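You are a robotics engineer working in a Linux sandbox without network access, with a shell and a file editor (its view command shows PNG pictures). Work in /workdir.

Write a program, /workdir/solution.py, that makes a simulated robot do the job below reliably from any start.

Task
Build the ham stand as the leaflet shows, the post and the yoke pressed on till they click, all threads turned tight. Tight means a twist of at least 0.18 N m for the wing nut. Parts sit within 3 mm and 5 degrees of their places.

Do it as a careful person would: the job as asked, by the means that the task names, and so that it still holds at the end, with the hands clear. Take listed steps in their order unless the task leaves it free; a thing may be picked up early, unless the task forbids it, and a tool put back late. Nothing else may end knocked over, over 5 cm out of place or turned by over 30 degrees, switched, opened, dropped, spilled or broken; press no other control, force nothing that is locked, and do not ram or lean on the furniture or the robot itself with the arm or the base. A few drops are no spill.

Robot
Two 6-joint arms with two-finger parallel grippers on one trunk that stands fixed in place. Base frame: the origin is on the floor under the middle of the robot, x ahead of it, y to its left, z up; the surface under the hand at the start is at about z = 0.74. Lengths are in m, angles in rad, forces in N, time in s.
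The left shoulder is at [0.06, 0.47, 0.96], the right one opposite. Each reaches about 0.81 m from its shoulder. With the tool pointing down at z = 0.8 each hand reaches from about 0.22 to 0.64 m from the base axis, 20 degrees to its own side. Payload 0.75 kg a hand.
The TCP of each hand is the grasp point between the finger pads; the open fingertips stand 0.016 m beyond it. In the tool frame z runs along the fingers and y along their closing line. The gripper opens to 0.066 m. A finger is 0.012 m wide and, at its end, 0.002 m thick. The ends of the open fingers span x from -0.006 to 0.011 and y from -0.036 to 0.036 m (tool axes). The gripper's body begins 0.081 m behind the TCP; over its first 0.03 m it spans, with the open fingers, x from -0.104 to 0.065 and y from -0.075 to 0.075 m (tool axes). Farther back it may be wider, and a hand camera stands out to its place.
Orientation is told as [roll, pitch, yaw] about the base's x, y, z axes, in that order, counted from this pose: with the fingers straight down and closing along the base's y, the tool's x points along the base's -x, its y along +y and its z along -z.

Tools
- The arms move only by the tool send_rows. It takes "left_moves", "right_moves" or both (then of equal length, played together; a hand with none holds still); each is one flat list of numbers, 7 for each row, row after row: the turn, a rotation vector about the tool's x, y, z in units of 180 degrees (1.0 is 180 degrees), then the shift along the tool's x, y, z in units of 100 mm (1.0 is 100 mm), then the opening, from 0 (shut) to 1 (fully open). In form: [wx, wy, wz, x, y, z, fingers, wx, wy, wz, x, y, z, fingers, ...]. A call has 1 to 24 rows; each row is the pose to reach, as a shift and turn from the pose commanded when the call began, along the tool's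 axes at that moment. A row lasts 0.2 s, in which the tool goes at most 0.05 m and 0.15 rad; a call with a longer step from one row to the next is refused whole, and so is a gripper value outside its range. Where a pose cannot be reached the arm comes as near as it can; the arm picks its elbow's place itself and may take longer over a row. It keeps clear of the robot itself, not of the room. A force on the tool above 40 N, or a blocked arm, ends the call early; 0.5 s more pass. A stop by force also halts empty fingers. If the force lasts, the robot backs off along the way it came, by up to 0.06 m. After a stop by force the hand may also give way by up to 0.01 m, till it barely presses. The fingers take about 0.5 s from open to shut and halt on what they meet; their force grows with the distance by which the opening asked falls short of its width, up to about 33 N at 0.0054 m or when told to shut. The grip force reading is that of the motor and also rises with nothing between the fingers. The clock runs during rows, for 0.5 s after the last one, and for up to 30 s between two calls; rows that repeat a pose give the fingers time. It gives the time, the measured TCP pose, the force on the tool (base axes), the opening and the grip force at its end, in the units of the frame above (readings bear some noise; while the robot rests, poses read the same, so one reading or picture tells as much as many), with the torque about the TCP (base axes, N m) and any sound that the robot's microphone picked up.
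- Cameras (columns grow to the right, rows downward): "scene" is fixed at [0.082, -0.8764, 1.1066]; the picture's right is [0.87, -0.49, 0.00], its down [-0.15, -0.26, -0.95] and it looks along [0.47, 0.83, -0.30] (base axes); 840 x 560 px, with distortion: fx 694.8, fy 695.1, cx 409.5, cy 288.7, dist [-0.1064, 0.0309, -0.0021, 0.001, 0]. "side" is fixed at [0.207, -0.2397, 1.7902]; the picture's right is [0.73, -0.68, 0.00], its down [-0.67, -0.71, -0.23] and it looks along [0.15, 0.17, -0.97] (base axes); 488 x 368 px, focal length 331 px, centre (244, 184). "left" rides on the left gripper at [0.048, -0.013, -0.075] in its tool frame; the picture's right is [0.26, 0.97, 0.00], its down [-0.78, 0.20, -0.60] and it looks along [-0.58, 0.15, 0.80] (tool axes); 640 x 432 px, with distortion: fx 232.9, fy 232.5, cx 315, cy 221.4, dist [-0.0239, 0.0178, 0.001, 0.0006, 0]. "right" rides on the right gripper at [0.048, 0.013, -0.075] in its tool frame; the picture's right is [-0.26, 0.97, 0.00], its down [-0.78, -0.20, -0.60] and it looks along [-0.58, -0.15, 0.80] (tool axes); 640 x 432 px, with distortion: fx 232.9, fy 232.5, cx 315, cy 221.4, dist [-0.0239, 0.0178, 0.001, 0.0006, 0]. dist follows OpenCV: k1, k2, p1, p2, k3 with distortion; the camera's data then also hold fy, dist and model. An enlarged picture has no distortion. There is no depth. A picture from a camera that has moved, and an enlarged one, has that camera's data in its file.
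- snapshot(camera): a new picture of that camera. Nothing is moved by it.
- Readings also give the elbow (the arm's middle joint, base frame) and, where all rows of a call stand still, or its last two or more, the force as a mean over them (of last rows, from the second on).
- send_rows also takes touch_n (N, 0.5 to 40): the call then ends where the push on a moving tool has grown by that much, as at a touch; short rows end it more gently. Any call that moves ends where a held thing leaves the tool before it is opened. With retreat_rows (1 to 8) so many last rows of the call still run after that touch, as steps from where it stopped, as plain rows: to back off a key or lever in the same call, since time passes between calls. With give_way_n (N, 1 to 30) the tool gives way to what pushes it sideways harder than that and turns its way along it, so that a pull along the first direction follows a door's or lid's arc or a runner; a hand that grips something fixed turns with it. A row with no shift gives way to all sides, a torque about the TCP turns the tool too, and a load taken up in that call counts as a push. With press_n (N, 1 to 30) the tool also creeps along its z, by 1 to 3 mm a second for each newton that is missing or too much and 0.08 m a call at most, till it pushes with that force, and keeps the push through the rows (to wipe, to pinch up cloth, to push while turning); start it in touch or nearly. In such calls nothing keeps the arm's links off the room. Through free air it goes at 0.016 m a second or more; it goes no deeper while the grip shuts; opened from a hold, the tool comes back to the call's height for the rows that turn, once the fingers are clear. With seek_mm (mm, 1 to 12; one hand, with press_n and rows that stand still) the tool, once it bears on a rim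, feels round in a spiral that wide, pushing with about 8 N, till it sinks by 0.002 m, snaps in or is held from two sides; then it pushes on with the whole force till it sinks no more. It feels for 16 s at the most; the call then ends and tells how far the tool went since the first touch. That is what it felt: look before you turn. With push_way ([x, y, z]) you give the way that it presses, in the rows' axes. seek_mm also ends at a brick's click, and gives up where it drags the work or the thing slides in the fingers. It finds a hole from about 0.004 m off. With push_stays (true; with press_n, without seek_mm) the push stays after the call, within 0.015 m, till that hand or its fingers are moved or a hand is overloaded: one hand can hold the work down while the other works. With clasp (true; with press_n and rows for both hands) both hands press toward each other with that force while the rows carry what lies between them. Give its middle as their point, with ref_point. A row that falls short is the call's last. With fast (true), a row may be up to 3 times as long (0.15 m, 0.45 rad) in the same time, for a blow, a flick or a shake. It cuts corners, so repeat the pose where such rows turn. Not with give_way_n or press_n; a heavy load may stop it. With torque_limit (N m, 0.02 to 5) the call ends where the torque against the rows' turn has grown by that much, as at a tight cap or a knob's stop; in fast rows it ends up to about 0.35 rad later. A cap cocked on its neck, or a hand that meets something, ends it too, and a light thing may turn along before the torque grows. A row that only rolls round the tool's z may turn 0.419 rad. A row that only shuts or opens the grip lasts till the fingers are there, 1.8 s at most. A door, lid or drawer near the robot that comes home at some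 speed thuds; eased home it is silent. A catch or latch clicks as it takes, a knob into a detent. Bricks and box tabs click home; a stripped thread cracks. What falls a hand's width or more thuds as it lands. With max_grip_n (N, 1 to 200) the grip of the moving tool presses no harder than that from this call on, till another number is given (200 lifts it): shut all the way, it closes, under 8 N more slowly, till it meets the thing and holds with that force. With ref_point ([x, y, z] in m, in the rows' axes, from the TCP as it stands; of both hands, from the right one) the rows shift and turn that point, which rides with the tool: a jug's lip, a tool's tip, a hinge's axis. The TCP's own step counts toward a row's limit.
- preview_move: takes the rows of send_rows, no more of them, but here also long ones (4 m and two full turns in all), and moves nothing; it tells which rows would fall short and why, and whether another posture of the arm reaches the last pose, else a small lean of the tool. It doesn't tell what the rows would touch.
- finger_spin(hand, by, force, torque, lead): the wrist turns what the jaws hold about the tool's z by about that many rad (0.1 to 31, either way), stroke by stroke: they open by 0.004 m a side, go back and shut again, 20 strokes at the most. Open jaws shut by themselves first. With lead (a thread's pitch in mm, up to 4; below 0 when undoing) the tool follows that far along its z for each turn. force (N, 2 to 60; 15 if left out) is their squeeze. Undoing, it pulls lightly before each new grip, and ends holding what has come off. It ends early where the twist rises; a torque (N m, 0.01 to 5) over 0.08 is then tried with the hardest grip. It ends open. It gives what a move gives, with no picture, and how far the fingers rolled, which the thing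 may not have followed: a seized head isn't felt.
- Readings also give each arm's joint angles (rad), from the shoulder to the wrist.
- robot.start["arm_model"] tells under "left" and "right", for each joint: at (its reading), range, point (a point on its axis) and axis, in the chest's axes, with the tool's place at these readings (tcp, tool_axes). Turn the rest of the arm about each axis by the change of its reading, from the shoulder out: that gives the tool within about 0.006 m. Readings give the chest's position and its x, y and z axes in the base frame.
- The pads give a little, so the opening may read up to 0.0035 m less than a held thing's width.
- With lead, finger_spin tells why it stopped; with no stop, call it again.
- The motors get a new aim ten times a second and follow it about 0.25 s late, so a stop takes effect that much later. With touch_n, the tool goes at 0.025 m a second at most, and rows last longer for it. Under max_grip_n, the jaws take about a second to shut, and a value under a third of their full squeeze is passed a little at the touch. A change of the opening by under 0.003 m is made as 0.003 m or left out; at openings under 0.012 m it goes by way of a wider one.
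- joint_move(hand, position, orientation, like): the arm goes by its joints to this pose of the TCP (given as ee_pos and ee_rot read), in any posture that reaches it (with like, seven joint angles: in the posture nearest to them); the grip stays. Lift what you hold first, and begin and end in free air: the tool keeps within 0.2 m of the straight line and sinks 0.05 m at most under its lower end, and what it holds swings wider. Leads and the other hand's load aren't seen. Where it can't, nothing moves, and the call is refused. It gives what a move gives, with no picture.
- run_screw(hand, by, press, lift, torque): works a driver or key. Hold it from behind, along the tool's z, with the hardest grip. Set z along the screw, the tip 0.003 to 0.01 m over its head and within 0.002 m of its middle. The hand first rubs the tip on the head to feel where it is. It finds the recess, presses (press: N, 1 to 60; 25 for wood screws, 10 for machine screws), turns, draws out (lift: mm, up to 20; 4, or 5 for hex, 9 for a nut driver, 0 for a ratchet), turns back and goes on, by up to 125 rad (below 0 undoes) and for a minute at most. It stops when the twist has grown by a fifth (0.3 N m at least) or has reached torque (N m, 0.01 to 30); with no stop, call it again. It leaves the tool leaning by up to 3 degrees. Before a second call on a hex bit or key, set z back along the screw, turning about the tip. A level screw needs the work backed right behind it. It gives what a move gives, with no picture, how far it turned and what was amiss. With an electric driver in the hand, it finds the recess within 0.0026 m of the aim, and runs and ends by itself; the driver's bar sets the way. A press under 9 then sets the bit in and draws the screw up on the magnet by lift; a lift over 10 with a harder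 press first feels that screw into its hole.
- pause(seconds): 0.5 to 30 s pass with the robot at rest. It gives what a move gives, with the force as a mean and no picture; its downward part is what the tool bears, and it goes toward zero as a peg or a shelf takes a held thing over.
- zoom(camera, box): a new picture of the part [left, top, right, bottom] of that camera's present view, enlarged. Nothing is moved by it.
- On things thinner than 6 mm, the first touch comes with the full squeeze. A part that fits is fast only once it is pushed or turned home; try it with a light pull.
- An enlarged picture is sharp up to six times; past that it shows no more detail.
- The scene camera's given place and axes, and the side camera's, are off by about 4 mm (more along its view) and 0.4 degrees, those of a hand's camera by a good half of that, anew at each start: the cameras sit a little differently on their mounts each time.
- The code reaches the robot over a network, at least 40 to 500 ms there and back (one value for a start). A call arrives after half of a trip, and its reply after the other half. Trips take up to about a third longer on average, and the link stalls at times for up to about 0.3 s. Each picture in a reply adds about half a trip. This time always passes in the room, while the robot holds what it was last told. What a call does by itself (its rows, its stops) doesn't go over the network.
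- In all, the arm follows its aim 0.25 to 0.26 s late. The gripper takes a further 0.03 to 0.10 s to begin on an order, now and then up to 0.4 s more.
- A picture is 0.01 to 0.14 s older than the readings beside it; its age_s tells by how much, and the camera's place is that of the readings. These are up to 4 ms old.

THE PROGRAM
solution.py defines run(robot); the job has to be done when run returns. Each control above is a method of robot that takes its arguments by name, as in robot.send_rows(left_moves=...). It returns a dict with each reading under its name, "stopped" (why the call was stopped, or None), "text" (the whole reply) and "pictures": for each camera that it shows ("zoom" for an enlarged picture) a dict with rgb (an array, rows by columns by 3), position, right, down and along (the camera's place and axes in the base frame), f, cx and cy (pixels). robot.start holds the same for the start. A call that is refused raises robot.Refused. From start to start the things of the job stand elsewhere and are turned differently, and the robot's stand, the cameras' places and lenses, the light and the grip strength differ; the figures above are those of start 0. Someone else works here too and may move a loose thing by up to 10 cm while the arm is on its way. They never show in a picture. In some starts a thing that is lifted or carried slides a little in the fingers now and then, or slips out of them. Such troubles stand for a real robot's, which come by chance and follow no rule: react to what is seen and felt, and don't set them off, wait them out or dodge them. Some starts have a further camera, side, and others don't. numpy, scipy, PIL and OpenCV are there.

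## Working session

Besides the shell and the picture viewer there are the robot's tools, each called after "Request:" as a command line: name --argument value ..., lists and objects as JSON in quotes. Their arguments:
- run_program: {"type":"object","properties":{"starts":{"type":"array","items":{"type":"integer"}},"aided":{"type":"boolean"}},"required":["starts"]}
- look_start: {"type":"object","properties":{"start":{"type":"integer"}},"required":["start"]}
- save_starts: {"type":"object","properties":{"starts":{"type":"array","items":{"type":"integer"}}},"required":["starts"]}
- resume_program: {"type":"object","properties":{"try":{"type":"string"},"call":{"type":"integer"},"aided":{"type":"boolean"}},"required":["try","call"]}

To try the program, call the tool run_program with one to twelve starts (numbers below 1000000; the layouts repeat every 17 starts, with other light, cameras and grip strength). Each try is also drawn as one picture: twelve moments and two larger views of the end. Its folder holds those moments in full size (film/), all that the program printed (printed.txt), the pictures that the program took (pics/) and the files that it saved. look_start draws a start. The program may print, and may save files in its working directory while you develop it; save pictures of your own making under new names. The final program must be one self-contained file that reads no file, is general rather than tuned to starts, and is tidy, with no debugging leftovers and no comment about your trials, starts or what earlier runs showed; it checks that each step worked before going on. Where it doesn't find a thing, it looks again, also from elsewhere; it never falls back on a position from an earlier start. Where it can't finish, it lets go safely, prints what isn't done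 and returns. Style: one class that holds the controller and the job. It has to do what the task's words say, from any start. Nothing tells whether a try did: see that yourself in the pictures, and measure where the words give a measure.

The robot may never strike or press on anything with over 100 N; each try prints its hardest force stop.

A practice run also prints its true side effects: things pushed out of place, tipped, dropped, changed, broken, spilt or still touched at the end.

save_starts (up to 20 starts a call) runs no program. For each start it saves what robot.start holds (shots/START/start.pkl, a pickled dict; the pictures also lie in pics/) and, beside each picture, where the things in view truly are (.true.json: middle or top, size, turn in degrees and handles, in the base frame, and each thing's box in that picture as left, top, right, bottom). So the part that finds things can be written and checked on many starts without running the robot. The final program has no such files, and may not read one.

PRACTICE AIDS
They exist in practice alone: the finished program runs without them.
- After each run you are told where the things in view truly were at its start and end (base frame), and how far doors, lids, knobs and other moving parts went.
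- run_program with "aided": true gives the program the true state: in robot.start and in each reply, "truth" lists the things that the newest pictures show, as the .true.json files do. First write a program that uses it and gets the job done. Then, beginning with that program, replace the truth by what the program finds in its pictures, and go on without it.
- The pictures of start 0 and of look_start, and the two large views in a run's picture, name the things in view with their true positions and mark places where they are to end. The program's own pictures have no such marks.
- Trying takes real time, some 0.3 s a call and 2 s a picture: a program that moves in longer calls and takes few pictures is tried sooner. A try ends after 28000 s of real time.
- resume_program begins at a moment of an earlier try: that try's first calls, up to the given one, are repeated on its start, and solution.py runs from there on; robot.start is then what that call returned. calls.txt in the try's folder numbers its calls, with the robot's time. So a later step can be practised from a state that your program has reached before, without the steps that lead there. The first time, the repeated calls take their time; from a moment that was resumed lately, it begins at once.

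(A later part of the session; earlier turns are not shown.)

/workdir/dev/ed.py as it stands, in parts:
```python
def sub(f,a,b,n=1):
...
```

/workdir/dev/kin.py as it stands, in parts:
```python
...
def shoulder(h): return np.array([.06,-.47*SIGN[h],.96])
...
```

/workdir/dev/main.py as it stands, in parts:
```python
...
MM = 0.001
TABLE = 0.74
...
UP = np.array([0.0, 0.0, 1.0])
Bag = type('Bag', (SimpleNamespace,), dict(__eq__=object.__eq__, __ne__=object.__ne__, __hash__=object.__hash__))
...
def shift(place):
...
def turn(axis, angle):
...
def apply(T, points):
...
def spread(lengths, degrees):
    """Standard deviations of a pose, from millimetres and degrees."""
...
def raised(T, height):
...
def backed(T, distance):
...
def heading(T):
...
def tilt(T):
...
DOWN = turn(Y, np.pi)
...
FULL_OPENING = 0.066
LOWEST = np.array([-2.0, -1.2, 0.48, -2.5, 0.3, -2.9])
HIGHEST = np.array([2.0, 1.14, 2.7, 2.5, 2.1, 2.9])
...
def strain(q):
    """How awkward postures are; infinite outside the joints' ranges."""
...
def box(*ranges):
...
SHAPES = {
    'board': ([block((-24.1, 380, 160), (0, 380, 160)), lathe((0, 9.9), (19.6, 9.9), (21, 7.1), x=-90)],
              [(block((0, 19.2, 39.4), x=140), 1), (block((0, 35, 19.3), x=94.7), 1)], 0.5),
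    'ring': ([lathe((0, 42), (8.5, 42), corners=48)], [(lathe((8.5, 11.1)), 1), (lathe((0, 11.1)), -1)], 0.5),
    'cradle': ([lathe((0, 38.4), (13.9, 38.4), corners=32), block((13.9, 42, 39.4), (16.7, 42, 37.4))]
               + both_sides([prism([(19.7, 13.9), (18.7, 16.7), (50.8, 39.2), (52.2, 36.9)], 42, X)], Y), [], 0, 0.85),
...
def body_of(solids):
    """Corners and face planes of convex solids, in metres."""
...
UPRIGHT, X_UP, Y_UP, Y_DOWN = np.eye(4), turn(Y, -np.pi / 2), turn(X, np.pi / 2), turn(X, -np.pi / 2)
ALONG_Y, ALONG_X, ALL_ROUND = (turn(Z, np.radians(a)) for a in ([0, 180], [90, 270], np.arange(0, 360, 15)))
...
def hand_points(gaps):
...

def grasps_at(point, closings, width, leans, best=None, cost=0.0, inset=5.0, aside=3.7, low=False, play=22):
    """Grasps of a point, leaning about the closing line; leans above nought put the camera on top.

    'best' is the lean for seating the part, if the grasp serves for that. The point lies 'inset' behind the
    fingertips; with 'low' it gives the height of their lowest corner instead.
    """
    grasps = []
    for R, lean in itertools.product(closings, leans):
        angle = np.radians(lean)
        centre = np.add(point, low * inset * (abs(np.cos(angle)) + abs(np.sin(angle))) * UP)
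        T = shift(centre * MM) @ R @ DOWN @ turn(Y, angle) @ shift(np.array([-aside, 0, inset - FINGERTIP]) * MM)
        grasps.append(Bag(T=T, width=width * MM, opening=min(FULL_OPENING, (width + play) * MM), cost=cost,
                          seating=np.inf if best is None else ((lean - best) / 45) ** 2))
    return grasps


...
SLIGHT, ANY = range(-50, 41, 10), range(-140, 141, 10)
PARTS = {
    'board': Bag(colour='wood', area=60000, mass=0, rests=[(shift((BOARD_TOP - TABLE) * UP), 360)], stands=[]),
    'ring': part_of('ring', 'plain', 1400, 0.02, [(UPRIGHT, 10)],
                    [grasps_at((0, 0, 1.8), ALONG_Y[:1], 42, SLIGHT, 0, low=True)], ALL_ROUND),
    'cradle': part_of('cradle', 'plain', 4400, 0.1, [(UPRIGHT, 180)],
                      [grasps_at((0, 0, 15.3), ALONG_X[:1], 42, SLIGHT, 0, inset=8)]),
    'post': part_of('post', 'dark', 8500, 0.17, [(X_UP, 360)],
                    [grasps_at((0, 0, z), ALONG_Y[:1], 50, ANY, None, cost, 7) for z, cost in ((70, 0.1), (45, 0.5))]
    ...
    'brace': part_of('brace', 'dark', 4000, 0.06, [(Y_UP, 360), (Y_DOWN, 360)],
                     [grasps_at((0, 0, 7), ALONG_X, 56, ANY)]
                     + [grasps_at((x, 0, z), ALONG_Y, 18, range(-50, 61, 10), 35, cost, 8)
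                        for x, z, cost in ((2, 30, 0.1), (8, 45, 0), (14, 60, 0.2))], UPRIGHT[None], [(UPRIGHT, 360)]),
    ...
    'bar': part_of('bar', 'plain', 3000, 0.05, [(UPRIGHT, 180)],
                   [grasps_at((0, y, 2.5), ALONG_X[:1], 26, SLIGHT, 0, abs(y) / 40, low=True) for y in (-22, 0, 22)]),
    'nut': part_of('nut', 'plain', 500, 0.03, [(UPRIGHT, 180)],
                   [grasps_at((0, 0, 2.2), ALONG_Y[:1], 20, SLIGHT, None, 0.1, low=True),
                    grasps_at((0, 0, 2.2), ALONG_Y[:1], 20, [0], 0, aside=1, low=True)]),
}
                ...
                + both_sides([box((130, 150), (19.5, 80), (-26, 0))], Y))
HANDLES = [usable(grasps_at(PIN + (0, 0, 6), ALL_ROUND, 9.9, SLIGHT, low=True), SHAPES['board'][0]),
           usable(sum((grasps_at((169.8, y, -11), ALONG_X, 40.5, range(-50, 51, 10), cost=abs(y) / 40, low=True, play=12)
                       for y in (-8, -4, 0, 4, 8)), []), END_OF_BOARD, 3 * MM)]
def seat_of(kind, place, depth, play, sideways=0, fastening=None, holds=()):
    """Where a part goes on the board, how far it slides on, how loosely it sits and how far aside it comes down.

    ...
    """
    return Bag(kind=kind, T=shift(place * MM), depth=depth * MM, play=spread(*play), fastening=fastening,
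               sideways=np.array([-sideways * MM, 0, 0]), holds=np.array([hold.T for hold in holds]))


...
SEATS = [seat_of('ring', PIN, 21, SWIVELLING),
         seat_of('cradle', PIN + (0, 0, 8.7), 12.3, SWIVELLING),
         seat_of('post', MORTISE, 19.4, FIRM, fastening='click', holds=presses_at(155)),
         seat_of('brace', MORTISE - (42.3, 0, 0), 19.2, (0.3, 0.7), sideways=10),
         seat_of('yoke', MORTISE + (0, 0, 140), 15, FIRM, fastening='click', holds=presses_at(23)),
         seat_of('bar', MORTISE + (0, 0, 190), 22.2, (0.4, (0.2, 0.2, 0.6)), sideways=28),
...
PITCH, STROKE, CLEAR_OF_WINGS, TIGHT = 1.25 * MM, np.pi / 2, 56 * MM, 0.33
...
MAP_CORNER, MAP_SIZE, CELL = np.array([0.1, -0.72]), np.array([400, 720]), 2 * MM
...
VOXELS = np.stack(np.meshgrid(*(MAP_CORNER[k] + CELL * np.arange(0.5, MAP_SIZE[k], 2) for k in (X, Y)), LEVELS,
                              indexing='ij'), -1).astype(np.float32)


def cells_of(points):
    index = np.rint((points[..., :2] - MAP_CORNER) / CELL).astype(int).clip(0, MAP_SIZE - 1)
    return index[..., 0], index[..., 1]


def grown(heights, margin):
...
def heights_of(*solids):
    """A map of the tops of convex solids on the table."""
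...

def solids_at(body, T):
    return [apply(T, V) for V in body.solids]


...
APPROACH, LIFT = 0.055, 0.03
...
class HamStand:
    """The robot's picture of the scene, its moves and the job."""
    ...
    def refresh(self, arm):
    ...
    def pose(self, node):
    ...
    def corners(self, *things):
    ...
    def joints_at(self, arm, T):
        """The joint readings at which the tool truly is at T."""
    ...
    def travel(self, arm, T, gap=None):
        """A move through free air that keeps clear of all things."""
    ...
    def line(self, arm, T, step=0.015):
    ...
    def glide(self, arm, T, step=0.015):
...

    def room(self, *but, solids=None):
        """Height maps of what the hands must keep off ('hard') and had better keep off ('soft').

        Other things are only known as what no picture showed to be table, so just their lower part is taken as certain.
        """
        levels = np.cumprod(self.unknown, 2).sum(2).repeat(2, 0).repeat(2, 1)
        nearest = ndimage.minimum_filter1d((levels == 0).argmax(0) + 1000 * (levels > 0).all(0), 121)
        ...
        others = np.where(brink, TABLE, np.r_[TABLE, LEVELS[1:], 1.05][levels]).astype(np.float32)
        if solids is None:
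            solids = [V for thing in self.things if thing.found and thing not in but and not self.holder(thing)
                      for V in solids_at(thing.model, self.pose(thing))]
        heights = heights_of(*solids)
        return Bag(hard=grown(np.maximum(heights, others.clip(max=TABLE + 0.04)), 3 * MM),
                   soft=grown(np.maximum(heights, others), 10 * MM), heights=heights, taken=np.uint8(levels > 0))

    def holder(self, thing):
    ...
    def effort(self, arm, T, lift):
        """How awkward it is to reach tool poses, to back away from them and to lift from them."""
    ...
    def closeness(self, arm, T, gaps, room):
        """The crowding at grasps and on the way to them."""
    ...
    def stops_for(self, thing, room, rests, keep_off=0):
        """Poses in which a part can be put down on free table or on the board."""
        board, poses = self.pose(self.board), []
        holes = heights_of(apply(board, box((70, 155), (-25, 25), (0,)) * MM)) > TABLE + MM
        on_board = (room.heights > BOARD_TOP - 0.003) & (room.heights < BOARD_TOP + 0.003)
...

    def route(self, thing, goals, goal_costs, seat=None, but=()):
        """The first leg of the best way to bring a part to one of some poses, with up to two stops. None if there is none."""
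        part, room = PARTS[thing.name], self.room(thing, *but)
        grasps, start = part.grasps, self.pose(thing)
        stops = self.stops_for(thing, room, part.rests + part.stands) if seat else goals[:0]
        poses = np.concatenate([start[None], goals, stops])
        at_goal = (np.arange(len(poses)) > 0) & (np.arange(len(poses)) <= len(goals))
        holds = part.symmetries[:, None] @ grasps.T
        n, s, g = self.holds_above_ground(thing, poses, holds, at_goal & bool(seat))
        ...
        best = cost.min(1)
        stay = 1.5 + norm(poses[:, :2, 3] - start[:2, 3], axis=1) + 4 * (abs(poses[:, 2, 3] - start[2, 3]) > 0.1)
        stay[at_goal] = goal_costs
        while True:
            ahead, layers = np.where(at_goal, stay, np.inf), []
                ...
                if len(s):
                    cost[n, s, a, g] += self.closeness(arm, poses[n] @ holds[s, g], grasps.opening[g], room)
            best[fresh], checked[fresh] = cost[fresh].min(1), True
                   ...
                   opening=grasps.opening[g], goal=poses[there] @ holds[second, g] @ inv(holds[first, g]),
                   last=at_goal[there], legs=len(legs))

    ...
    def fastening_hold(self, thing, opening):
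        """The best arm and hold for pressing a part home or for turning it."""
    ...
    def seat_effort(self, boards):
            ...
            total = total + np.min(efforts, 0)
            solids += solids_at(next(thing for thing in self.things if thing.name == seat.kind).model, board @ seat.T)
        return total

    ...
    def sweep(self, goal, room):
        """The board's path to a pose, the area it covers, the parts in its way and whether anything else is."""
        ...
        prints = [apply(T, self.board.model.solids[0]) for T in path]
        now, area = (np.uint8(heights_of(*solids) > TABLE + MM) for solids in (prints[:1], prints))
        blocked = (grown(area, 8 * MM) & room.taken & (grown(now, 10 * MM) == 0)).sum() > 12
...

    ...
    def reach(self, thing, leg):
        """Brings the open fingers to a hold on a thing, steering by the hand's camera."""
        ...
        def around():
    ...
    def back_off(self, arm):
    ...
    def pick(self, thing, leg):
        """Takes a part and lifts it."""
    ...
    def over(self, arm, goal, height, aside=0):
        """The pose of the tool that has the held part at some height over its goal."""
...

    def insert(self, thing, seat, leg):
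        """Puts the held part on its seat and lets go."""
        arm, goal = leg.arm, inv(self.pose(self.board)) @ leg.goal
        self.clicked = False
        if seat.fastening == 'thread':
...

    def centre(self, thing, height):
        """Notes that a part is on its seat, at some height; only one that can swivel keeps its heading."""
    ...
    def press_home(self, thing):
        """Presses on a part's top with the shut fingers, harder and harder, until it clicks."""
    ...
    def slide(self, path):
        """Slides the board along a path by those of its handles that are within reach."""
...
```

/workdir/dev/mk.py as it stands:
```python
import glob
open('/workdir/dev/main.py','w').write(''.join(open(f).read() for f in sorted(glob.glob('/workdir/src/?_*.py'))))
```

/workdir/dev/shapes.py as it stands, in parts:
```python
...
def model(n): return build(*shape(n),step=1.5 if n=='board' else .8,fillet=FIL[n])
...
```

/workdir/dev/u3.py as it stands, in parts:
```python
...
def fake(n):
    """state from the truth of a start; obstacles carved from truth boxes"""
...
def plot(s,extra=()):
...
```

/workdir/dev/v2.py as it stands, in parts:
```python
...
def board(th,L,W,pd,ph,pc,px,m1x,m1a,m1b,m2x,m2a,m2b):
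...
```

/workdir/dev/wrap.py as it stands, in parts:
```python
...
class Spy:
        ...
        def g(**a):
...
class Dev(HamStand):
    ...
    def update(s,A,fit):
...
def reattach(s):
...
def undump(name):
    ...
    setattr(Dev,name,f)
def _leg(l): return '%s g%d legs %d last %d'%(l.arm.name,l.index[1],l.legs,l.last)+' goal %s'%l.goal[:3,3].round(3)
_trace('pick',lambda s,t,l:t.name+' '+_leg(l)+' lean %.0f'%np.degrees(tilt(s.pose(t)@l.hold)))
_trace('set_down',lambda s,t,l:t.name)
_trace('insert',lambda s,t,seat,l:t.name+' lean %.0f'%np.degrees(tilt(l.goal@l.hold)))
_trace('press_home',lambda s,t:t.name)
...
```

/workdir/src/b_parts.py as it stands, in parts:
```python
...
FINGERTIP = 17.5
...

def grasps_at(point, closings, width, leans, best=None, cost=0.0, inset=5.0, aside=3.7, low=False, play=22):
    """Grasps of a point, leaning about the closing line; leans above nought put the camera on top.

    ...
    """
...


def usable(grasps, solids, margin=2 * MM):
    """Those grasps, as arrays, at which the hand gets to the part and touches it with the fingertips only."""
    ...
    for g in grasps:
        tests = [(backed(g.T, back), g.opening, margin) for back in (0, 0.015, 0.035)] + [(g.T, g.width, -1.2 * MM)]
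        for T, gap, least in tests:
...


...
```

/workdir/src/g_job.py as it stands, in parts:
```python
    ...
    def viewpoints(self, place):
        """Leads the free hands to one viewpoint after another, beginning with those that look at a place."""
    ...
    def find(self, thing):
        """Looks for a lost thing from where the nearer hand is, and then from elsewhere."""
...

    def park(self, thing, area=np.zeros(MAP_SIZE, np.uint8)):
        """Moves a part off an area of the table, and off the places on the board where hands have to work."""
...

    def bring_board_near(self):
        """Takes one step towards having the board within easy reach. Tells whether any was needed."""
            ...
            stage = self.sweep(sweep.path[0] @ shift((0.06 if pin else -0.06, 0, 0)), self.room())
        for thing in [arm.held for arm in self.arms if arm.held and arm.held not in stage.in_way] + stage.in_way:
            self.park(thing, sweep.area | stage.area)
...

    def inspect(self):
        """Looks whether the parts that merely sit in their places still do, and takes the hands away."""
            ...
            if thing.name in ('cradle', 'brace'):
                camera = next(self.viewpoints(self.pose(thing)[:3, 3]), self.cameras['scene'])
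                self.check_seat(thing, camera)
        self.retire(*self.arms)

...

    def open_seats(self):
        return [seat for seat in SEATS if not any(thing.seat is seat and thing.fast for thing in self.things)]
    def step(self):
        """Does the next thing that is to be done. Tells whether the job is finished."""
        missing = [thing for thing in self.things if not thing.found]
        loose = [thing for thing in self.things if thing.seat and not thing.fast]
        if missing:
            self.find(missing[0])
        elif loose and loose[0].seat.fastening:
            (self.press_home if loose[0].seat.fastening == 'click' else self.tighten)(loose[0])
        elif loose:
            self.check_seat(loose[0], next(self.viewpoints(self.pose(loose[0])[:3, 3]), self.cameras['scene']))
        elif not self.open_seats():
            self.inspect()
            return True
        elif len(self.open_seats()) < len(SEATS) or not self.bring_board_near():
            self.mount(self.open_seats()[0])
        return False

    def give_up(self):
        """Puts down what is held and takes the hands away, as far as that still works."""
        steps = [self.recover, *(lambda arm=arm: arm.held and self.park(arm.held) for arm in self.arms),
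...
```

View /workdir/pics/a.png

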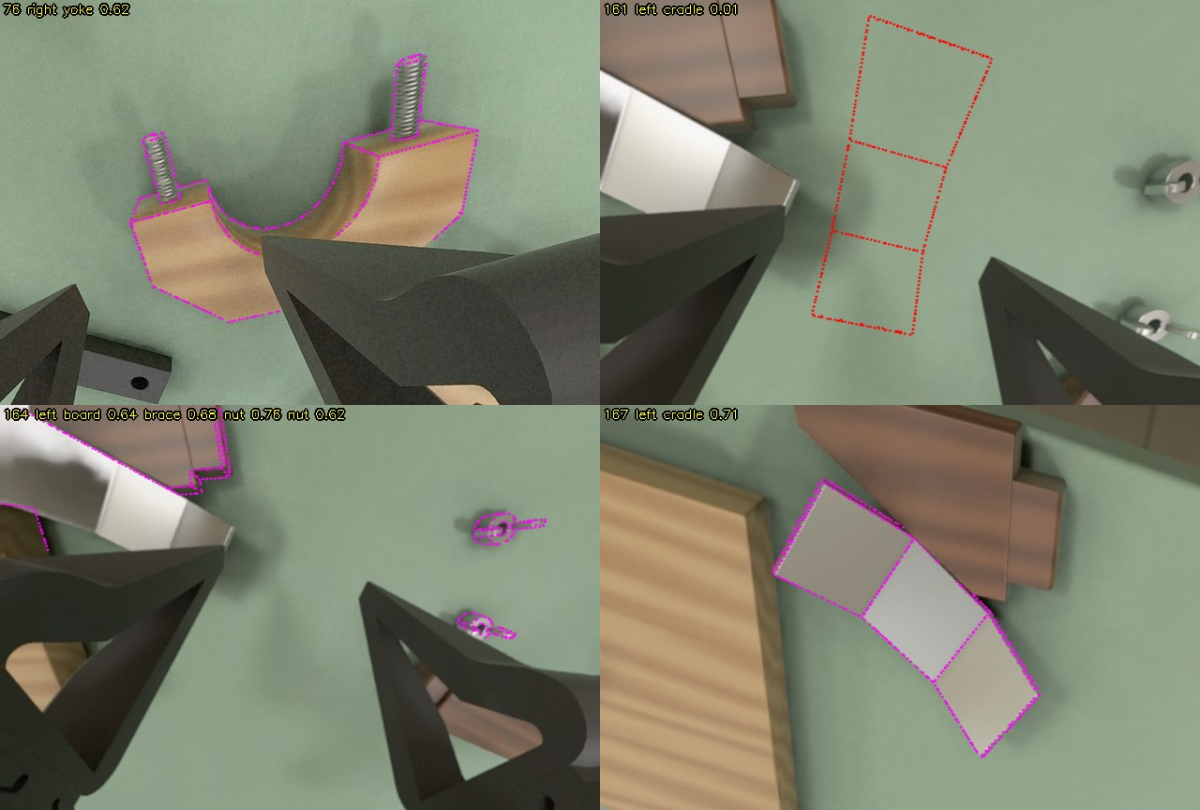

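```bash
cd /workdir/dev; cat ed.py; cp -r ../src ../src_027; cat > e1.py <<'E'
from ed import sub
sub('b',"low=False, play=22):","low=False, play=12):")
sub('b',"""                      [grasps_at((0, 0, 15.3), ALONG_X[:1], 42, SLIGHT, 0, inset=8)]),""",
"""                      [grasps_at((0, 0, 15.3), ALONG_X[:1], 42, SLIGHT, 0, inset=8)]
                      + [grasps_at((0, y, 28), ALONG_X[:1], 42, SLIGHT, None, 3, 8) for y in (-37, 37)]),""")
sub('b',"""                     [grasps_at((0, 0, 7), ALONG_X, 56, ANY)]
""","""                     [grasps_at((0, 0, 7), ALONG_X, 56, ANY), grasps_at((-3, 0, -10), ALONG_X, 34.4, ANY, None, 3)]
""")
sub('b',"""abs(y) / 40, low=True) for y in (-22, 0, 22)]),""","""abs(y) / 40, low=True) for y in (-22, 0, 22)]
                   + [grasps_at((0, y, 2.5), ALONG_X[:1], 26, SLIGHT, None, 3, low=True) for y in (-45, 45)]),""")
sub('b',"""                    grasps_at((0, 0, 2.2), ALONG_Y[:1], 20, [0], 0, aside=1, low=True)]),""",
"""                    grasps_at((0, 0, 2.2), turn(Z, np.radians([-25, 25])), 20, SLIGHT, None, 3, low=True),
                    grasps_at((0, 0, 2.2), ALONG_Y[:1], 20, [0], 0, aside=1, low=True)]),""")
sub('b',"ALL_ROUND, 9.9, SLIGHT, low=True)","ALL_ROUND, 9.9, SLIGHT, low=True, play=22)")
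sub('b',"cost=abs(y) / 40, low=True, play=12)","cost=abs(y) / 40, low=True)")
sub('e',"def room(self, *but, solids=None):","def room(self, *but, planned=()):")
sub('e','''taken as certain.
''','''taken as certain.
        The 'planned' seats count as filled.
''')
sub('e',"""        if solids is None:
            solids = [V for thing in self.things if thing.found and thing not in but and not self.holder(thing)
                      for V in solids_at(thing.model, self.pose(thing))]
        heights = heights_of(*solids)
""","""        solids = [V for thing in self.things if thing.found and thing not in but and not self.holder(thing)
                  for V in solids_at(thing.model, self.pose(thing))]
        heights = heights_of(*solids, *(V for seat in planned for V in solids_at(seat.body, self.pose(self.board) @ seat.T)))
""")
sub('b',"return Bag(kind=kind, T=shift(place * MM), depth=depth * MM, play=spread(*play), fastening=fastening,\n               sideways","return Bag(kind=kind, body=body_of(SHAPES[kind][0]), T=shift(place * MM), depth=depth * MM, play=spread(*play),\n               fastening=fastening, sideways")
sub('e',"solids += solids_at(next(thing for thing in self.things if thing.name == seat.kind).model, board @ seat.T)","solids += solids_at(seat.body, board @ seat.T)")
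sub('e','''    def route(self, thing, goals, goal_costs, seat=None, but=()):
        """The first leg of the best way to bring a part to one of some poses, with up to two stops. None if there is none."""
        part, room = PARTS[thing.name], self.room(thing, *but)
        grasps, start = part.grasps, self.pose(thing)
        stops = self.stops_for(thing, room, part.rests + part.stands) if seat else goals[:0]
        poses = np.concatenate([start[None], goals, stops])
        at_goal = (np.arange(len(poses)) > 0) & (np.arange(len(poses)) <= len(goals))
''','''    def to_seat(self, thing, seat, room):
        """The first leg of the best way to a part's seat, or None."""
        part = PARTS[thing.name]
        stops = self.stops_for(thing, room, part.rests + part.stands)
        return self.route(thing, (self.pose(self.board) @ seat.T)[None], stops, room, room, seat)

    def to_free_place(self, thing, room, area, planned=()):
        """The leg to a place off an area of the table and off the ends of the board, where hands have to work; or None."""
        later = self.room(thing, planned=planned)
        ends = [apply(self.pose(self.board), box(span, (-90, 90), (0,)) * MM) for span in ((-135, -55), (150, 200))]
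        area = grown(area | footprint(*solids_at(thing.model, self.pose(thing))), 0.01)
        goals = self.stops_for(thing, later, PARTS[thing.name].rests, [area, footprint(*ends)])
        return self.route(thing, goals, goals[:0], room, later)

    def route(self, thing, goals, stops, room, later, seat=None):
        """The first leg of the best way to bring a part to one of its goals, with up to two stops, or None.

        The part is taken in the room as it is now, and has to be within reach at its goal in the 'later' one.
        """
        part, start = PARTS[thing.name], self.pose(thing)
        grasps, poses = part.grasps, np.concatenate([start[None], goals, stops])
        at_goal = (np.arange(len(poses)) > 0) & (np.arange(len(poses)) <= len(goals))
''')
sub('e',"""        stay = 1.5 + norm(poses[:, :2, 3] - start[:2, 3], axis=1) + 4 * (abs(poses[:, 2, 3] - start[2, 3]) > 0.1)
        stay[at_goal] = goal_costs
""","""        around = apply(poses, part.skin[::7])
        cramped = grown(np.uint8(later.taken | (later.heights > TABLE + MM)), 0.035)[cells_of(around)].mean(1)
        distance, on_board = norm(poses[:, :2, 3] - start[:2, 3], axis=1), around[..., 2].min(1) > TABLE + 0.02
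        stay = 1.5 + distance * (1 if seat else 3) + np.where(on_board, 0.3 if seat else 1.5, 2 * cramped)
""")
sub('e',"self.closeness(arm, poses[n] @ holds[s, g], grasps.opening[g], room)","self.closeness(arm, poses[n] @ holds[s, g], grasps.opening[g], later if n else room)")
sub('e',"last=at_goal[there], legs=len(legs))","seat=seat if at_goal[there] else None, thing=thing)")
sub('b',"def solids_at(body, T):","def footprint(*solids):\n    return np.uint8(heights_of(*solids) > TABLE + MM)\n\n\ndef solids_at(body, T):")
sub('e',"holes = heights_of(apply(board, box((70, 155), (-25, 25), (0,)) * MM)) > TABLE + MM","holes = footprint(apply(board, box((70, 155), (-25, 25), (0,)) * MM))")
sub('e',"now, area = (np.uint8(heights_of(*solids) > TABLE + MM) for solids in (prints[:1], prints))","now, area = footprint(prints[0]), footprint(*prints)")
s=open('../src/g_job.py').read()
a,b=s.index('    def park('),s.index('    def bring_board_near')
s=s[:a]+'''    def carry(self, thing, plan):
        """Takes the leg that a plan gives for a part. If another part is in the way, that one is moved instead."""
        leg, place = plan(self.room(thing)), apply(self.pose(thing), thing.model.centre)
        if not leg and self.holder(thing):
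            leg = self.to_free_place(thing, self.room(thing), NOWHERE)
        for other in sorted(self.loose_parts(), key=lambda other: norm(self.pose(other)[:3, 3] - place)):
            if not leg and other is not thing and not self.holder(thing) and plan(self.room(thing, other)):
                leg = self.to_free_place(other, self.room(other), grown(footprint(self.corners(thing)), 0.04))
        if not leg:
            raise RuntimeError(f'there is no way to move the {thing.name}')
        self.pick(leg.thing, leg)
        (self.insert if leg.seat else self.set_down)(leg.thing, leg)

    def park(self, thing, area=NOWHERE, planned=()):
        self.carry(thing, lambda room: self.to_free_place(thing, room, area, planned))

'''+s[b:]
a,b=s.index('        for thing in [arm.held for arm in self.arms if arm.held and'),s.index('    def inspect')
s=s[:a]+'''        if stage.in_way:
            self.park(stage.in_way[0], sweep.area | stage.area)
        else:
            self.slide(stage.path)
        return True

    def fetch_early(self):
        """Moves a part that the post would cut off from the hands. Tells whether there was one."""
        seats = self.open_seats()
        for thing in self.loose_parts():
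            last = max(k for k, seat in enumerate(seats) if seat.kind == thing.name)
            if last and not self.to_seat(thing, seats[last], self.room(*self.loose_parts(), planned=seats[:last])):
                self.park(thing, planned=seats[:last])
                return True
        return False

    def mount(self, seat):
        """Takes one leg of a part's way to its seat."""
        fitting = [thing for thing in self.loose_parts() if thing.name == seat.kind]
        thing = max(fitting, key=lambda thing: bool(self.holder(thing)))
        self.carry(thing, lambda room: self.to_seat(thing, seat, room))

'''+s[b:]
open('../src/g_job.py','w').write(s)
sub('g',"    def open_seats(self):","    def loose_parts(self):\n        return [thing for thing in self.things[1:] if not thing.seat]\n\n    def open_seats(self):")
sub('b',"def cells_of(points):","NOWHERE = np.zeros(MAP_SIZE, np.uint8)\n\n\ndef cells_of(points):")
sub('b',"indexing='ij'), -1).astype(np.float32)\n\n\n","indexing='ij'), -1).astype(np.float32)\n")
sub('f',"def insert(self, thing, seat, leg):","def insert(self, thing, leg):")
sub('f',"arm, goal = leg.arm, inv(self.pose(self.board)) @ leg.goal\n        self.clicked","arm, seat, goal = leg.arm, leg.seat, inv(self.pose(self.board)) @ leg.goal\n        self.clicked")
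sub('wrap.py',"lambda s,t,seat,l:t.name+' lean","lambda s,t,l:t.name+' lean")
sub('wrap.py',"'%s g%d legs %d last %d'%(l.arm.name,l.index[1],l.legs,l.last)","'%s g%d seat %d'%(l.arm.name,l.index[1],bool(l.seat))")
E
python3 e1.py
```

```text
def sub(f,a,b,n=1):
    f=f if '/' in f else __import__('glob').glob('/workdir/src/'+f+'_*.py')[0]
    t=open(f).read(); assert t.count(a)==n,(f,a,t.count(a)); open(f,'w').write(t.replace(a,b))Traceback (most recent call last):
  File "/workdir/dev/e1.py", line 122, in <module>
    sub('wrap.py',"lambda s,t,seat,l:t.name+' lean","lambda s,t,l:t.name+' lean")
    ~~~^^^^^^^^^^^^^^^^^^^^^^^^^^^^^^^^^^^^^^^^^^^^^^^^^^^^^^^^^^^^^^^^^^^^^^^^^^
  File "/workdir/dev/ed.py", line 2, in sub
    f=f if '/' in f else __import__('glob').glob('/workdir/src/'+f+'_*.py')[0]
                         ~~~~~~~~~~~~~~~~~~~~~~~~~~~~~~~~~~~~~~~~~~~~~~~~~~^^^
IndexError: list index out of range
```

```bash
cd /workdir/dev; cat > e2.py <<'E'
from ed import sub
sub('./wrap.py',"lambda s,t,seat,l:t.name+' lean","lambda s,t,l:t.name+' lean")
sub('./wrap.py',"'%s g%d legs %d last %d'%(l.arm.name,l.index[1],l.legs,l.last)","'%s g%d seat %d'%(l.arm.name,l.index[1],bool(l.seat))")
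sub('g',"""        if stage.in_way:
            self.park(stage.in_way[0], sweep.area | stage.area)
""","""        in_way = self.held_parts() + stage.in_way
        if in_way:
            self.park(in_way[0], sweep.area | stage.area)
""")
sub('g',"    def loose_parts(self):","    def held_parts(self):\n        return [arm.held for arm in self.arms if arm.held]\n\n    def loose_parts(self):")
s=open('../src/g_job.py').read()
a,b=s.index('        missing = [thing for'),s.index('    def give_up')
s=s[:a]+'''        missing = [thing for thing in self.things if not thing.found]
        unsettled = [thing for thing in self.things if thing.seat and not thing.fast]
        seats, held = self.open_seats(), self.held_parts()
        if missing:
            self.find(missing[0])
        elif held and (unsettled or held[0].name != seats[0].kind):
            self.park(held[0])
        elif unsettled:
            self.secure(unsettled[0])
        elif not seats:
            self.inspect()
            return True
        elif not (seats == SEATS and self.bring_board_near() or seats[0].kind == 'post' and not held and self.fetch_early()):
            self.mount(seats[0])
        return False

'''+s[b:]
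open('../src/g_job.py','w').write(s)
sub('g',"    def inspect(self):",'''    def secure(self, thing):
        """Finishes the step of a part that has been put on."""
        if thing.seat.fastening == 'click':
            self.press_home(thing)
        elif thing.seat.fastening == 'thread':
            self.tighten(thing)
        else:
            self.check_seat(thing, self.camera_on(thing))

    def camera_on(self, thing):
        return next(self.viewpoints(self.pose(thing)[:3, 3]), self.cameras['scene'])

    def inspect(self):''')
sub('g',"""                camera = next(self.viewpoints(self.pose(thing)[:3, 3]), self.cameras['scene'])
                self.check_seat(thing, camera)
""","""                self.check_seat(thing, self.camera_on(thing))
""")
E
python3 e2.py; python3 mk.py; cat > dry.py <<'E'
"""dry run of the planner: ideal moves, no pictures"""
from u3 import *
import sys
class Dry(HamStand):
    def follow(s,*paths,opening=None):
        for arm,p in paths:
            p=np.array(p)
            if np.isnan(p).any(): raise RuntimeError('nan path')
            s.worst=min(s.worst,np.minimum(p-LOWEST,HIGHEST-p).min()); arm.q=p[-1]; s.refresh(arm)
            if opening is not None: arm.gap=opening*FULL_OPENING
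    def send(s,*a,**k): pass
    def anchor(s,arm): pass
    def take(s,*a): return None
    def measure(s,v,t): return 1.
    def trim(s,*a): return False
    def set_fingers(s,arm,gap): arm.gap=gap or arm.leg.width-1e-3
    def peck(s,*a): return True
    start_thread=peck
    def sink(s,arm,seat,goal): s.glide(arm,s.over(arm,goal,0)); s.clicked=True; (seat.fastening and s.fastening_hold(Bag(seat=seat,parent=s.board,T=goal,name=seat.kind),0.)) if 0 else 0
    def check_seat(s,t,c): t.fast=True
    def tighten(s,nut):
        leg=s.fastening_hold(nut,CLEAR_OF_WINGS); s.reach(nut,leg); s.back_off(leg.arm); s.centre(nut,0); nut.fast=True; s.trace.append('tight'+leg.arm.name[0].upper())
    def pick(s,t,leg):
        s.n+=1
        if s.n==s.when and t.parent is None:
            for _ in range(200):
                d=s.rng.uniform(.04,.1); a=s.rng.uniform(0,7); T=s.pose(t); c=apply(T,t.model.centre)*[1,1,0]
                T=shift(c+[d*np.cos(a),d*np.sin(a),0])@turn(Z,s.rng.uniform(-1.8,1.8))@shift(-c)@T; r=s.room(t)
                if free(s,t,T,.003): t.T=T; s.trace.append('MOVED'); s.travel(leg.arm,backed(s.pose(t)@leg.hold,APPROACH)) if 0 else 0; raise RuntimeError('moved')
        s.trace.append(t.name+leg.arm.name[0].upper()+('*' if leg.seat else '')); HamStand.pick(s,t,leg)
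    def slide(s,p): s.trace.append('slide'); HamStand.slide(s,p)
    def recover(s):
        for a in s.arms:
            if a.leg and not a.held: s.back_off(a)
def free(s,t,T,m):
    r=s.room(t); P=apply(T,PARTS[t.name].skin); c=apply(T,t.model.centre)
    return not grown(np.uint8((r.heights>TABLE+MM)|r.taken),m)[cells_of(P)].any() and .3<c[0]<.68 and abs(c[1])<.47
def load(run,k=None):
    d=glob.glob(f'/workdir/runs/{run}*')[0]; f=f'{d}/state{k:03d}.pkl' if k else sorted(glob.glob(d+'/state*.pkl'))[0]
    s=HamStand.__new__(HamStand); s.__dict__.update(undump(f)); reattach(s); return s
def dry(s,seed,shuffle,when=None):
    s.__class__=Dry; s.trace=[]; s.worst=9; s.rng=rng=np.random.default_rng(seed); s.n=0; s.when=when; t0=time.time(); bad=0
    if shuffle:
        s.board.T=shift(np.r_[rng.uniform(-.02,.01),rng.uniform(-.03,.03),0])@s.board.T@turn(Z,rng.uniform(-.06,.06))
        for t in s.things[1:]*2:
            for _ in range(100):
                T=s.pose(t); c=apply(T,t.model.centre)*[1,1,0]; T=shift(c+np.r_[rng.uniform(-shuffle,shuffle,2),0])@turn(Z,rng.uniform(-1,1)*(.3 if t.name=='post' else 3.2))@shift(-c)@T
                if free(s,t,T,.016): t.T=T; break
    s.first=plot(s)
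    for _ in range(45):
        try:
            if s.step(): return True,' '.join(s.trace)+' | %.0fs room %.2f'%(time.time()-t0,s.worst)
        except RuntimeError as e:
            if str(e)!='moved':
                s.trace.append('!%s(%s)'%(e,'>'.join(x.name for x in traceback.extract_tb(e.__traceback__)[2:]))); bad+=1
                if bad>1: break
                try: s.recover()
                except RuntimeError: break
    return False,' '.join(s.trace)
if __name__=='__main__':
    for run,k in(('027_start103',None),('027_start110',167),('027_start110',None),('027_start108',None)): print(run,*dry(load(run,k),0,0),flush=True)
E
python3 dry.py
```

```text
import 0.8877880573272705 {'ring': 10, 'cradle': 30, 'post': 73, 'brace': 150, 'yoke': 37, 'bar': 50, 'nut': 31} [240, 59]
027_start103 False postR yokeR slide ringL* cradleL cradleL* !there is no way to move the bar(fetch_early>park>carry) !there is no way to move the bar(fetch_early>park>carry)
027_start110 False cradleL cradleL* !there is no way to move the bar(fetch_early>park>carry) !there is no way to move the bar(fetch_early>park>carry)
027_start110 False postL braceL yokeR slide ringL* cradleL* !there is no way to move the bar(fetch_early>park>carry) !there is no way to move the bar(fetch_early>park>carry)
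027_start108 True slide postR braceL yokeR barR slide ringL* cradleL* postR* braceL braceL braceR* yokeR* barR* nutL nutR* tightR nutL nutR* tightR | 42s room 0.02
```

```bash
cd /workdir/dev; cat > w2.py <<'E'
from dry import *
for run,k in(('027_start103',322),('027_start110',167)):
    s=load(run,k); t=s.things[6]; G=PARTS['bar'].grasps; T=(s.pose(t)@PARTS['bar'].symmetries[:,None]@G.T).reshape(-1,4,4); op=np.tile(G.opening,2); arm=s.arms[1]
    e=s.effort(arm,T,LIFT); room=s.room(t); c=s.closeness(arm,T,op,room)
    q=s.joints_at(arm,T); print(run,np.isfinite(e).sum(),np.isfinite(c).sum(),np.isfinite(e+c).sum())
    for i in np.flatnonzero(np.isfinite(strain(q)))[:14]:
        P=apply(T[i],hand_points(op[i]))-HAND_MARGIN[:,None]*UP; hit=P[:,2]<room.hard[cells_of(P)]
        print(i,'lean %.0f'%np.degrees(tilt(T[i])),'e %.1f c %s'%(e[i],c[i]),q[i],s.joints_at(arm,backed(T[i],APPROACH))[2:5:2],s.joints_at(arm,raised(T[i],LIFT))[2:5:2],P[hit].mean(0) if hit.any() else '')
E
python3 w2.py
```

```text
import 0.8630504608154297 {'ring': 10, 'cradle': 30, 'post': 73, 'brace': 150, 'yoke': 37, 'bar': 50, 'nut': 31} [240, 59]
027_start103 0 45 0
027_start110 0 85 0
```

```bash
cd /workdir/dev; cat > e3.py <<'E'
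from ed import sub
s=open('../src/b_parts.py').read()
a,b=s.index('def grasps_at('),s.index('def usable')
s=s[:a]+'''def grasps_at(point, closings, width, leans, best=None, cost=0.0, inset=5.0, aside=3.7, low=False, play=12, rolls=(0,)):
    """Grasps of a point, leaning about the closing line; leans above nought put the camera on top.

    'best' is the lean for seating the part, if the grasp serves for that. The point lies 'inset' behind the
    fingertips; with 'low' it gives the height of their lowest corner instead. 'rolls' tilt the closing line.
    """
    grasps = []
    for closing, lean, roll in itertools.product(closings, leans, rolls):
        R, opening = closing @ DOWN @ turn(X, np.radians(roll)) @ turn(Y, np.radians(lean)), min(FULL_OPENING / MM, width + play)
        centre = np.add(point, low * abs(R[2, :3]) @ (inset, opening / 2, inset) * UP)
        T = shift(centre * MM) @ R @ shift(np.array([-aside, 0, inset - FINGERTIP]) * MM)
        grasps.append(Bag(T=T, width=width * MM, opening=opening * MM, cost=cost, rolled=roll != 0,
                          seating=np.inf if best is None else ((lean - best) / 45) ** 2))
    return grasps


def far_grasps_at(point, closings, width, **more):
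    """Rolled grasps, which reach some centimetres farther; they only serve to fetch a part."""
    return grasps_at(point, closings, width, (-20, 0, 20), cost=3, rolls=(-15, 15), **more)


'''+s[b:]
open('../src/b_parts.py','w').write(s)
sub('b',"+ [(g.T, g.width, -1.2 * MM)]","+ [(g.T, g.width + 4 * MM * g.rolled, -1.2 * MM)]")
sub('b',"""None, 3, 8) for y in (-37, 37)]),""","""None, 3, 8) for y in (-37, 37)]
                      + [far_grasps_at((0, 0, 13), ALONG_X[:1], 42, inset=8)]),""")
sub('b',"""None, 3, low=True) for y in (-45, 45)]),""","""None, 3, low=True) for y in (-45, 45)]
                   + [far_grasps_at((0, y, 1.6), ALONG_X[:1], 26, low=True) for y in (-30, 0, 30)]),""")
sub('b',"""                    grasps_at((0, 0, 2.2), ALONG_Y[:1], 20, [0], 0""","""                    far_grasps_at((0, 0, 1.6), ALONG_Y[:1], 20, low=True),
                    grasps_at((0, 0, 2.2), ALONG_Y[:1], 20, [0], 0""")
E
python3 e3.py; python3 mk.py; cat > w3.py <<'E'
from u3 import *
for n in range(17):
    s=fake(n); o=[]
    for t in s.things[1:]:
        G=PARTS[t.name].grasps; S=PARTS[t.name].symmetries; T=(s.pose(t)@S[:,None]@G.T).reshape(-1,4,4); op=np.tile(G.opening,len(S)); room=s.room(t); best=(np.inf,)
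        c=apply(s.pose(t),t.model.centre); d=min(norm((c-a.shoulder[:3,3])[:2]) for a in s.arms); cs=[]
        for arm in s.arms:
            e=s.effort(arm,T,LIFT)+np.tile(G.cost,len(S))/2; f=np.flatnonzero(e<np.inf)
            if len(f): e[f]+=s.closeness(arm,T[f],op[f],room)
            cs.append(e)
        cs=np.array(cs); ro=np.tile(G.rolled,len(S)); lv=cs[:,~ro].min()
        o.append('%s %.2f %.1f%s'%(t.name[:3],d,cs.min(),'' if lv==cs.min() else '(%.1f)'%lv))
    print(n,' | '.join(o))
E
python3 w3.py
```

```text
import 0.8602538108825684 {'ring': 10, 'cradle': 36, 'post': 73, 'brace': 150, 'yoke': 37, 'bar': 68, 'nut': 37} [240, 59]
0 rin 0.43 0.0 | cra 0.37 0.0 | pos 0.38 0.1 | bra 0.47 0.0 | yok 0.50 0.0 | bar 0.29 0.0 | nut 0.48 0.0 | nut 0.55 0.0
1 rin 0.52 0.0 | cra 0.43 0.0 | pos 0.49 0.0 | bra 0.45 0.0 | yok 0.46 0.1 | bar 0.62 1.5(inf) | nut 0.53 0.0 | nut 0.26 0.1
2 rin 0.47 0.0 | cra 0.39 0.0 | pos 0.53 0.0 | bra 0.48 0.0 | yok 0.52 0.1 | bar 0.58 0.0 | nut 0.35 0.0 | nut 0.31 0.1
3 rin 0.43 0.0 | cra 0.40 0.0 | pos 0.53 0.0 | bra 0.51 0.0 | yok 0.44 0.1 | bar 0.59 0.1 | nut 0.60 0.4 | nut 0.46 0.0
4 rin 0.40 0.0 | cra 0.35 0.0 | pos 0.49 0.0 | bra 0.50 1.0 | yok 0.63 inf | bar 0.38 0.0 | nut 0.34 0.1 | nut 0.37 0.0
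5 rin 0.49 0.0 | cra 0.35 0.0 | pos 0.45 0.0 | bra 0.52 0.0 | yok 0.56 0.1 | bar 0.37 0.0 | nut 0.35 0.0 | nut 0.48 0.0
6 rin 0.60 0.0 | cra 0.48 0.0 | pos 0.58 0.0 | bra 0.52 0.0 | yok 0.58 0.2 | bar 0.48 0.0 | nut 0.47 0.0 | nut 0.47 0.0
7 rin 0.56 0.0 | cra 0.49 0.0 | pos 0.44 0.0 | bra 0.55 1.0 | yok 0.62 0.4 | bar 0.34 0.0 | nut 0.45 1.4 | nut 0.38 0.0
8 rin 0.43 0.0 | cra 0.40 0.0 | pos 0.52 0.0 | bra 0.47 0.0 | yok 0.54 0.1 | bar 0.62 1.5(inf) | nut 0.40 0.0 | nut 0.33 0.1
9 rin 0.28 0.0 | cra 0.55 0.0 | pos 0.47 0.0 | bra 0.43 0.0 | yok 0.41 0.1 | bar 0.63 0.1 | nut 0.43 0.0 | nut 0.57 0.1
10 rin 0.39 0.0 | cra 0.32 0.0 | pos 0.59 0.0 | bra 0.51 0.0 | yok 0.56 0.1 | bar 0.39 0.0 | nut 0.44 0.0 | nut 0.44 0.0
11 rin 0.26 0.0 | cra 0.56 0.0 | pos 0.52 0.0 | bra 0.45 0.0 | yok 0.56 0.1 | bar 0.38 0.0 | nut 0.32 0.1 | nut 0.34 0.0
12 rin 0.30 0.0 | cra 0.38 0.0 | pos 0.53 0.0 | bra 0.44 0.0 | yok 0.56 0.1 | bar 0.41 0.0 | nut 0.32 0.1 | nut 0.63 0.1
13 rin 0.50 0.0 | cra 0.45 0.0 | pos 0.40 0.1 | bra 0.54 2.5 | yok 0.51 0.1 | bar 0.40 0.0 | nut 0.35 0.0 | nut 0.45 0.0
14 rin 0.35 0.0 | cra 0.53 0.0 | pos 0.51 0.0 | bra 0.48 0.0 | yok 0.64 inf | bar 0.51 0.0 | nut 0.40 0.0 | nut 0.44 0.0
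15 rin 0.42 0.0 | cra 0.55 0.0 | pos 0.56 0.0 | bra 0.43 0.0 | yok 0.40 0.1 | bar 0.56 0.0 | nut 0.47 0.0 | nut 0.33 0.1
16 rin 0.36 0.0 | cra 0.49 0.0 | pos 0.49 0.0 | bra 0.50 0.0 | yok 0.51 0.0 | bar 0.49 0.0 | nut 0.43 0.0 | nut 0.35 0.0
```

```bash
cd /workdir/dev; cat > e4.py <<'E'
from ed import sub
sub('b',"""        R, opening = closing @ DOWN @ turn(X, np.radians(roll)) @ turn(Y, np.radians(lean)), min(FULL_OPENING / MM, width + play)
""","""        R = closing @ DOWN @ turn(Y, np.radians(lean)) @ turn(X, np.radians(roll))
        opening = min(FULL_OPENING / MM, width + play)
""")
sub('b',"def far_grasps_at(point, closings, width, **more):","def far_grasps_at(point, closings, width, leans=(-20, 0, 20), **more):")
sub('b',"grasps_at(point, closings, width, (-20, 0, 20), cost=3","grasps_at(point, closings, width, leans, cost=3")
sub('b',"""                       for z, cost in ((60, 0.1), (75, 0), (90, 0.1), (110, 0.5))]),""","""                       for z, cost in ((60, 0.1), (75, 0), (90, 0.1), (110, 0.5))]
                    + [far_grasps_at((0, 0, 70), ALONG_Y[:1], 50, LYING, inset=2, play=16)]),""")
sub('b',"""ALONG_X, 34.4, ANY, None, 3)]
""","""ALONG_X, 34.4, ANY, None, 3),
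                      far_grasps_at((-3, 0, -10), ALONG_X, 34.4, LYING, inset=0)]
""")
sub('b',"SLIGHT, ANY = range(-50, 41, 10), range(-140, 141, 10)","SLIGHT, ANY, LYING = range(-50, 41, 10), range(-140, 141, 10), (-110, -90, -70, 70, 90, 110)")
sub('b',"""                    + [grasps_at((0, 0, 13), ALONG_X[:1], 32, SLIGHT, 0, 0, 7)]),""","""                    + [grasps_at((0, 0, 13), ALONG_X[:1], 32, SLIGHT, 0, 0, 7),
                       grasps_at((0, 0, 11.7), [Y_UP], 23.5, ANY, None, 1, play=16)]),""")
sub('b',"29.5, ANY, None, 0.3)","29.5, ANY, None, 0.3, play=22)")
sub('b',"range(50, 76, 5), 62, 0.3)","range(50, 76, 5), 62, 0.3, play=22)")
E
python3 e4.py; python3 mk.py; python3 w3.py | grep -E "import|inf|\(|[1-9]\.[0-9] "; python3 -c "
from wrap import *
for k,p in PARTS.items():
    if k!='board': print(k,p.grasps.rolled.sum(),(p.grasps.seating<9).sum(),sorted(set(p.grasps.width*1e3)))"; python3 dry.py
```

```text
import 0.9053447246551514 {'ring': 10, 'cradle': 36, 'post': 85, 'brace': 165, 'yoke': 50, 'bar': 68, 'nut': 37} [240, 59]
1 rin 0.52 0.0 | cra 0.43 0.0 | pos 0.49 0.0 | bra 0.45 0.0 | yok 0.46 0.1 | bar 0.62 1.5(inf) | nut 0.53 0.0 | nut 0.26 0.1
4 rin 0.40 0.0 | cra 0.35 0.0 | pos 0.49 0.0 | bra 0.50 1.0 | yok 0.63 0.6 | bar 0.38 0.0 | nut 0.34 0.1 | nut 0.37 0.0
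7 rin 0.56 0.0 | cra 0.49 0.0 | pos 0.44 0.0 | bra 0.55 1.0 | yok 0.62 0.4 | bar 0.34 0.0 | nut 0.45 1.4 | nut 0.38 0.0
8 rin 0.43 0.0 | cra 0.40 0.0 | pos 0.52 0.0 | bra 0.47 0.0 | yok 0.54 0.1 | bar 0.62 1.5(inf) | nut 0.40 0.0 | nut 0.33 0.1
13 rin 0.50 0.0 | cra 0.45 0.0 | pos 0.40 0.1 | bra 0.54 1.5(2.5) | yok 0.51 0.1 | bar 0.40 0.0 | nut 0.35 0.0 | nut 0.45 0.0
14 rin 0.35 0.0 | cra 0.53 0.0 | pos 0.51 0.0 | bra 0.48 0.0 | yok 0.64 inf | bar 0.51 0.0 | nut 0.40 0.0 | nut 0.44 0.0
ring 0 10 [np.float64(42.0)]
cradle 6 10 [np.float64(42.0)]
post 12 24 [np.float64(50.0)]
brace 15 72 [np.float64(18.000000000000004), np.float64(34.4), np.float64(56.0)]
yoke 0 18 [np.float64(23.5), np.float64(29.500000000000004), np.float64(32.0)]
bar 18 30 [np.float64(26.000000000000004)]
nut 6 1 [np.float64(20.0)]
import 0.886019229888916 {'ring': 10, 'cradle': 36, 'post': 85, 'brace': 165, 'yoke': 50, 'bar': 68, 'nut': 37} [240, 59]
027_start103 True postR yokeR slide ringL* cradleL cradleL* postR* braceL braceR* yokeR* barR barR* nutL nutR* tightR nutL nutR* tightR | 29s room 0.05
027_start110 True cradleL cradleL* braceL braceL braceL braceL postL postR* braceL braceL braceR* yokeR* barR barR* nutL nutR* tightR nutL nutR* tightR | 39s room 0.06
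027_start110 True postL braceL yokeR slide ringL* cradleL* postL postR* braceL braceL braceL braceR* yokeR* barR barR* nutL nutR* tightR nutL nutR* tightR | 37s room 0.00
027_start108 True slide postR braceL yokeR barR slide ringL* cradleL* postR* braceL braceL braceR* yokeR* barR* nutL nutR* tightR nutL nutR* tightR | 36s room 0.02
```

```bash
cd /workdir/dev; cat > w4.py <<'E'
from dry import *
s=fake(14); t=s.things[5]; G=PARTS['yoke'].grasps; S=PARTS['yoke'].symmetries; T=(s.pose(t)@S[:,None]@G.T).reshape(-1,4,4); op=np.tile(G.opening,2); room=s.room(t); print(s.pose(t))
for arm in s.arms:
    e=s.effort(arm,T,LIFT); q=s.joints_at(arm,T); c=s.closeness(arm,T,op,room)
    for i in np.flatnonzero(np.isfinite(q).all(1)&(T[:,2,2]<-.3)):
        P=apply(T[i],hand_points(op[i]))-HAND_MARGIN[:,None]*UP; hit=P[:,2]<room.hard[cells_of(P)]
        print(arm.name,i,'w %.0f lean %.0f'%(np.tile(G.width,2)[i]*1e3,np.degrees(tilt(T[i]))),'e %.1f c %s'%(e[i],c[i]),q[i],P[hit].mean(0) if hit.any() else '')
im=[plot(s)]
s=load('027_start110',167); P=Dry.pick
def pick(s,t,leg):
    P(s,t,leg); print(t.name,sys._getframe(2).f_code.co_name,leg.arm.name,'w %.0f'%(leg.width*1e3),apply(leg.goal,t.model.centre),'up',leg.goal[2,:3],'yaw %.0f'%np.degrees(heading(leg.goal)))
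Dry.pick=pick; dry(s,0,0)
cv2.imwrite('../pics/a.png',np.vstack(im))
E
python3 w4.py
```

```text
import 0.6545233726501465 {'ring': 10, 'cradle': 36, 'post': 85, 'brace': 165, 'yoke': 50, 'bar': 68, 'nut': 37} [240, 59]
[[-0.   -0.91  0.42  0.65]
 [ 0.   -0.42 -0.91 -0.22]
 [ 1.    0.    0.    0.76]
 [ 0.    0.    0.    1.  ]]
right 49 w 24 lean 10 e inf c 0.0 [0.39 1.24 0.45 0.01 1.28 3.09] 
right 50 w 30 lean 10 e inf c 0.0 [ 0.39  1.23  0.47 -0.18  1.44  1.55] 
right 51 w 30 lean 0 e inf c 0.0 [ 0.33  1.27  0.39 -0.    1.49  1.47] 
right 95 w 24 lean 10 e inf c 0.0 [0.39 1.24 0.45 0.01 1.28 3.09] 
cradle mount left w 42 [0.42 0.16 0.76] up [0. 0. 1.] yaw -30
cradle mount left w 42 [ 0.42 -0.03  0.8 ] up [-0.  0.  1.] yaw 90
brace mount left w 56 [0.38 0.24 0.75] up [ 0. -1.  0.] yaw -30
brace mount left w 56 [0.38 0.16 0.75] up [ 0. -1.  0.] yaw -75
brace mount left w 56 [0.4  0.24 0.75] up [ 0. -1.  0.] yaw -30
brace mount left w 56 [0.44 0.18 0.75] up [ 0. -1.  0.] yaw -60
post mount left w 50 [0.34 0.18 0.75] up [1. 0. 0.] yaw 90
post mount right w 50 [ 0.42 -0.26  0.84] up [ 0. -0.  1.] yaw -90
brace mount left w 56 [0.42 0.18 0.79] up [-0.  0.  1.] yaw 165
brace mount left w 56 [0.4  0.14 0.79] up [0. 0. 1.] yaw 45
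brace mount right w 18 [ 0.42 -0.22  0.8 ] up [ 0. -0.  1.] yaw -90
yoke mount right w 30 [ 0.42 -0.26  0.94] up [ 0. -0.  1.] yaw -90
bar mount right w 26 [ 0.58 -0.24  0.75] up [0. 0. 1.] yaw -150
bar mount right w 26 [ 0.42 -0.26  0.97] up [-0.  0.  1.] yaw 90
nut mount left w 20 [ 0.38 -0.12  0.78] up [ 0. -0.  1.] yaw -30
nut mount right w 20 [ 0.38 -0.26  0.98] up [ 0. -0.  1.] yaw -90
nut mount left w 20 [ 0.36 -0.1   0.78] up [-0.  0.  1.] yaw 90
nut mount right w 20 [ 0.46 -0.26  0.98] up [ 0. -0.  1.] yaw -90
```

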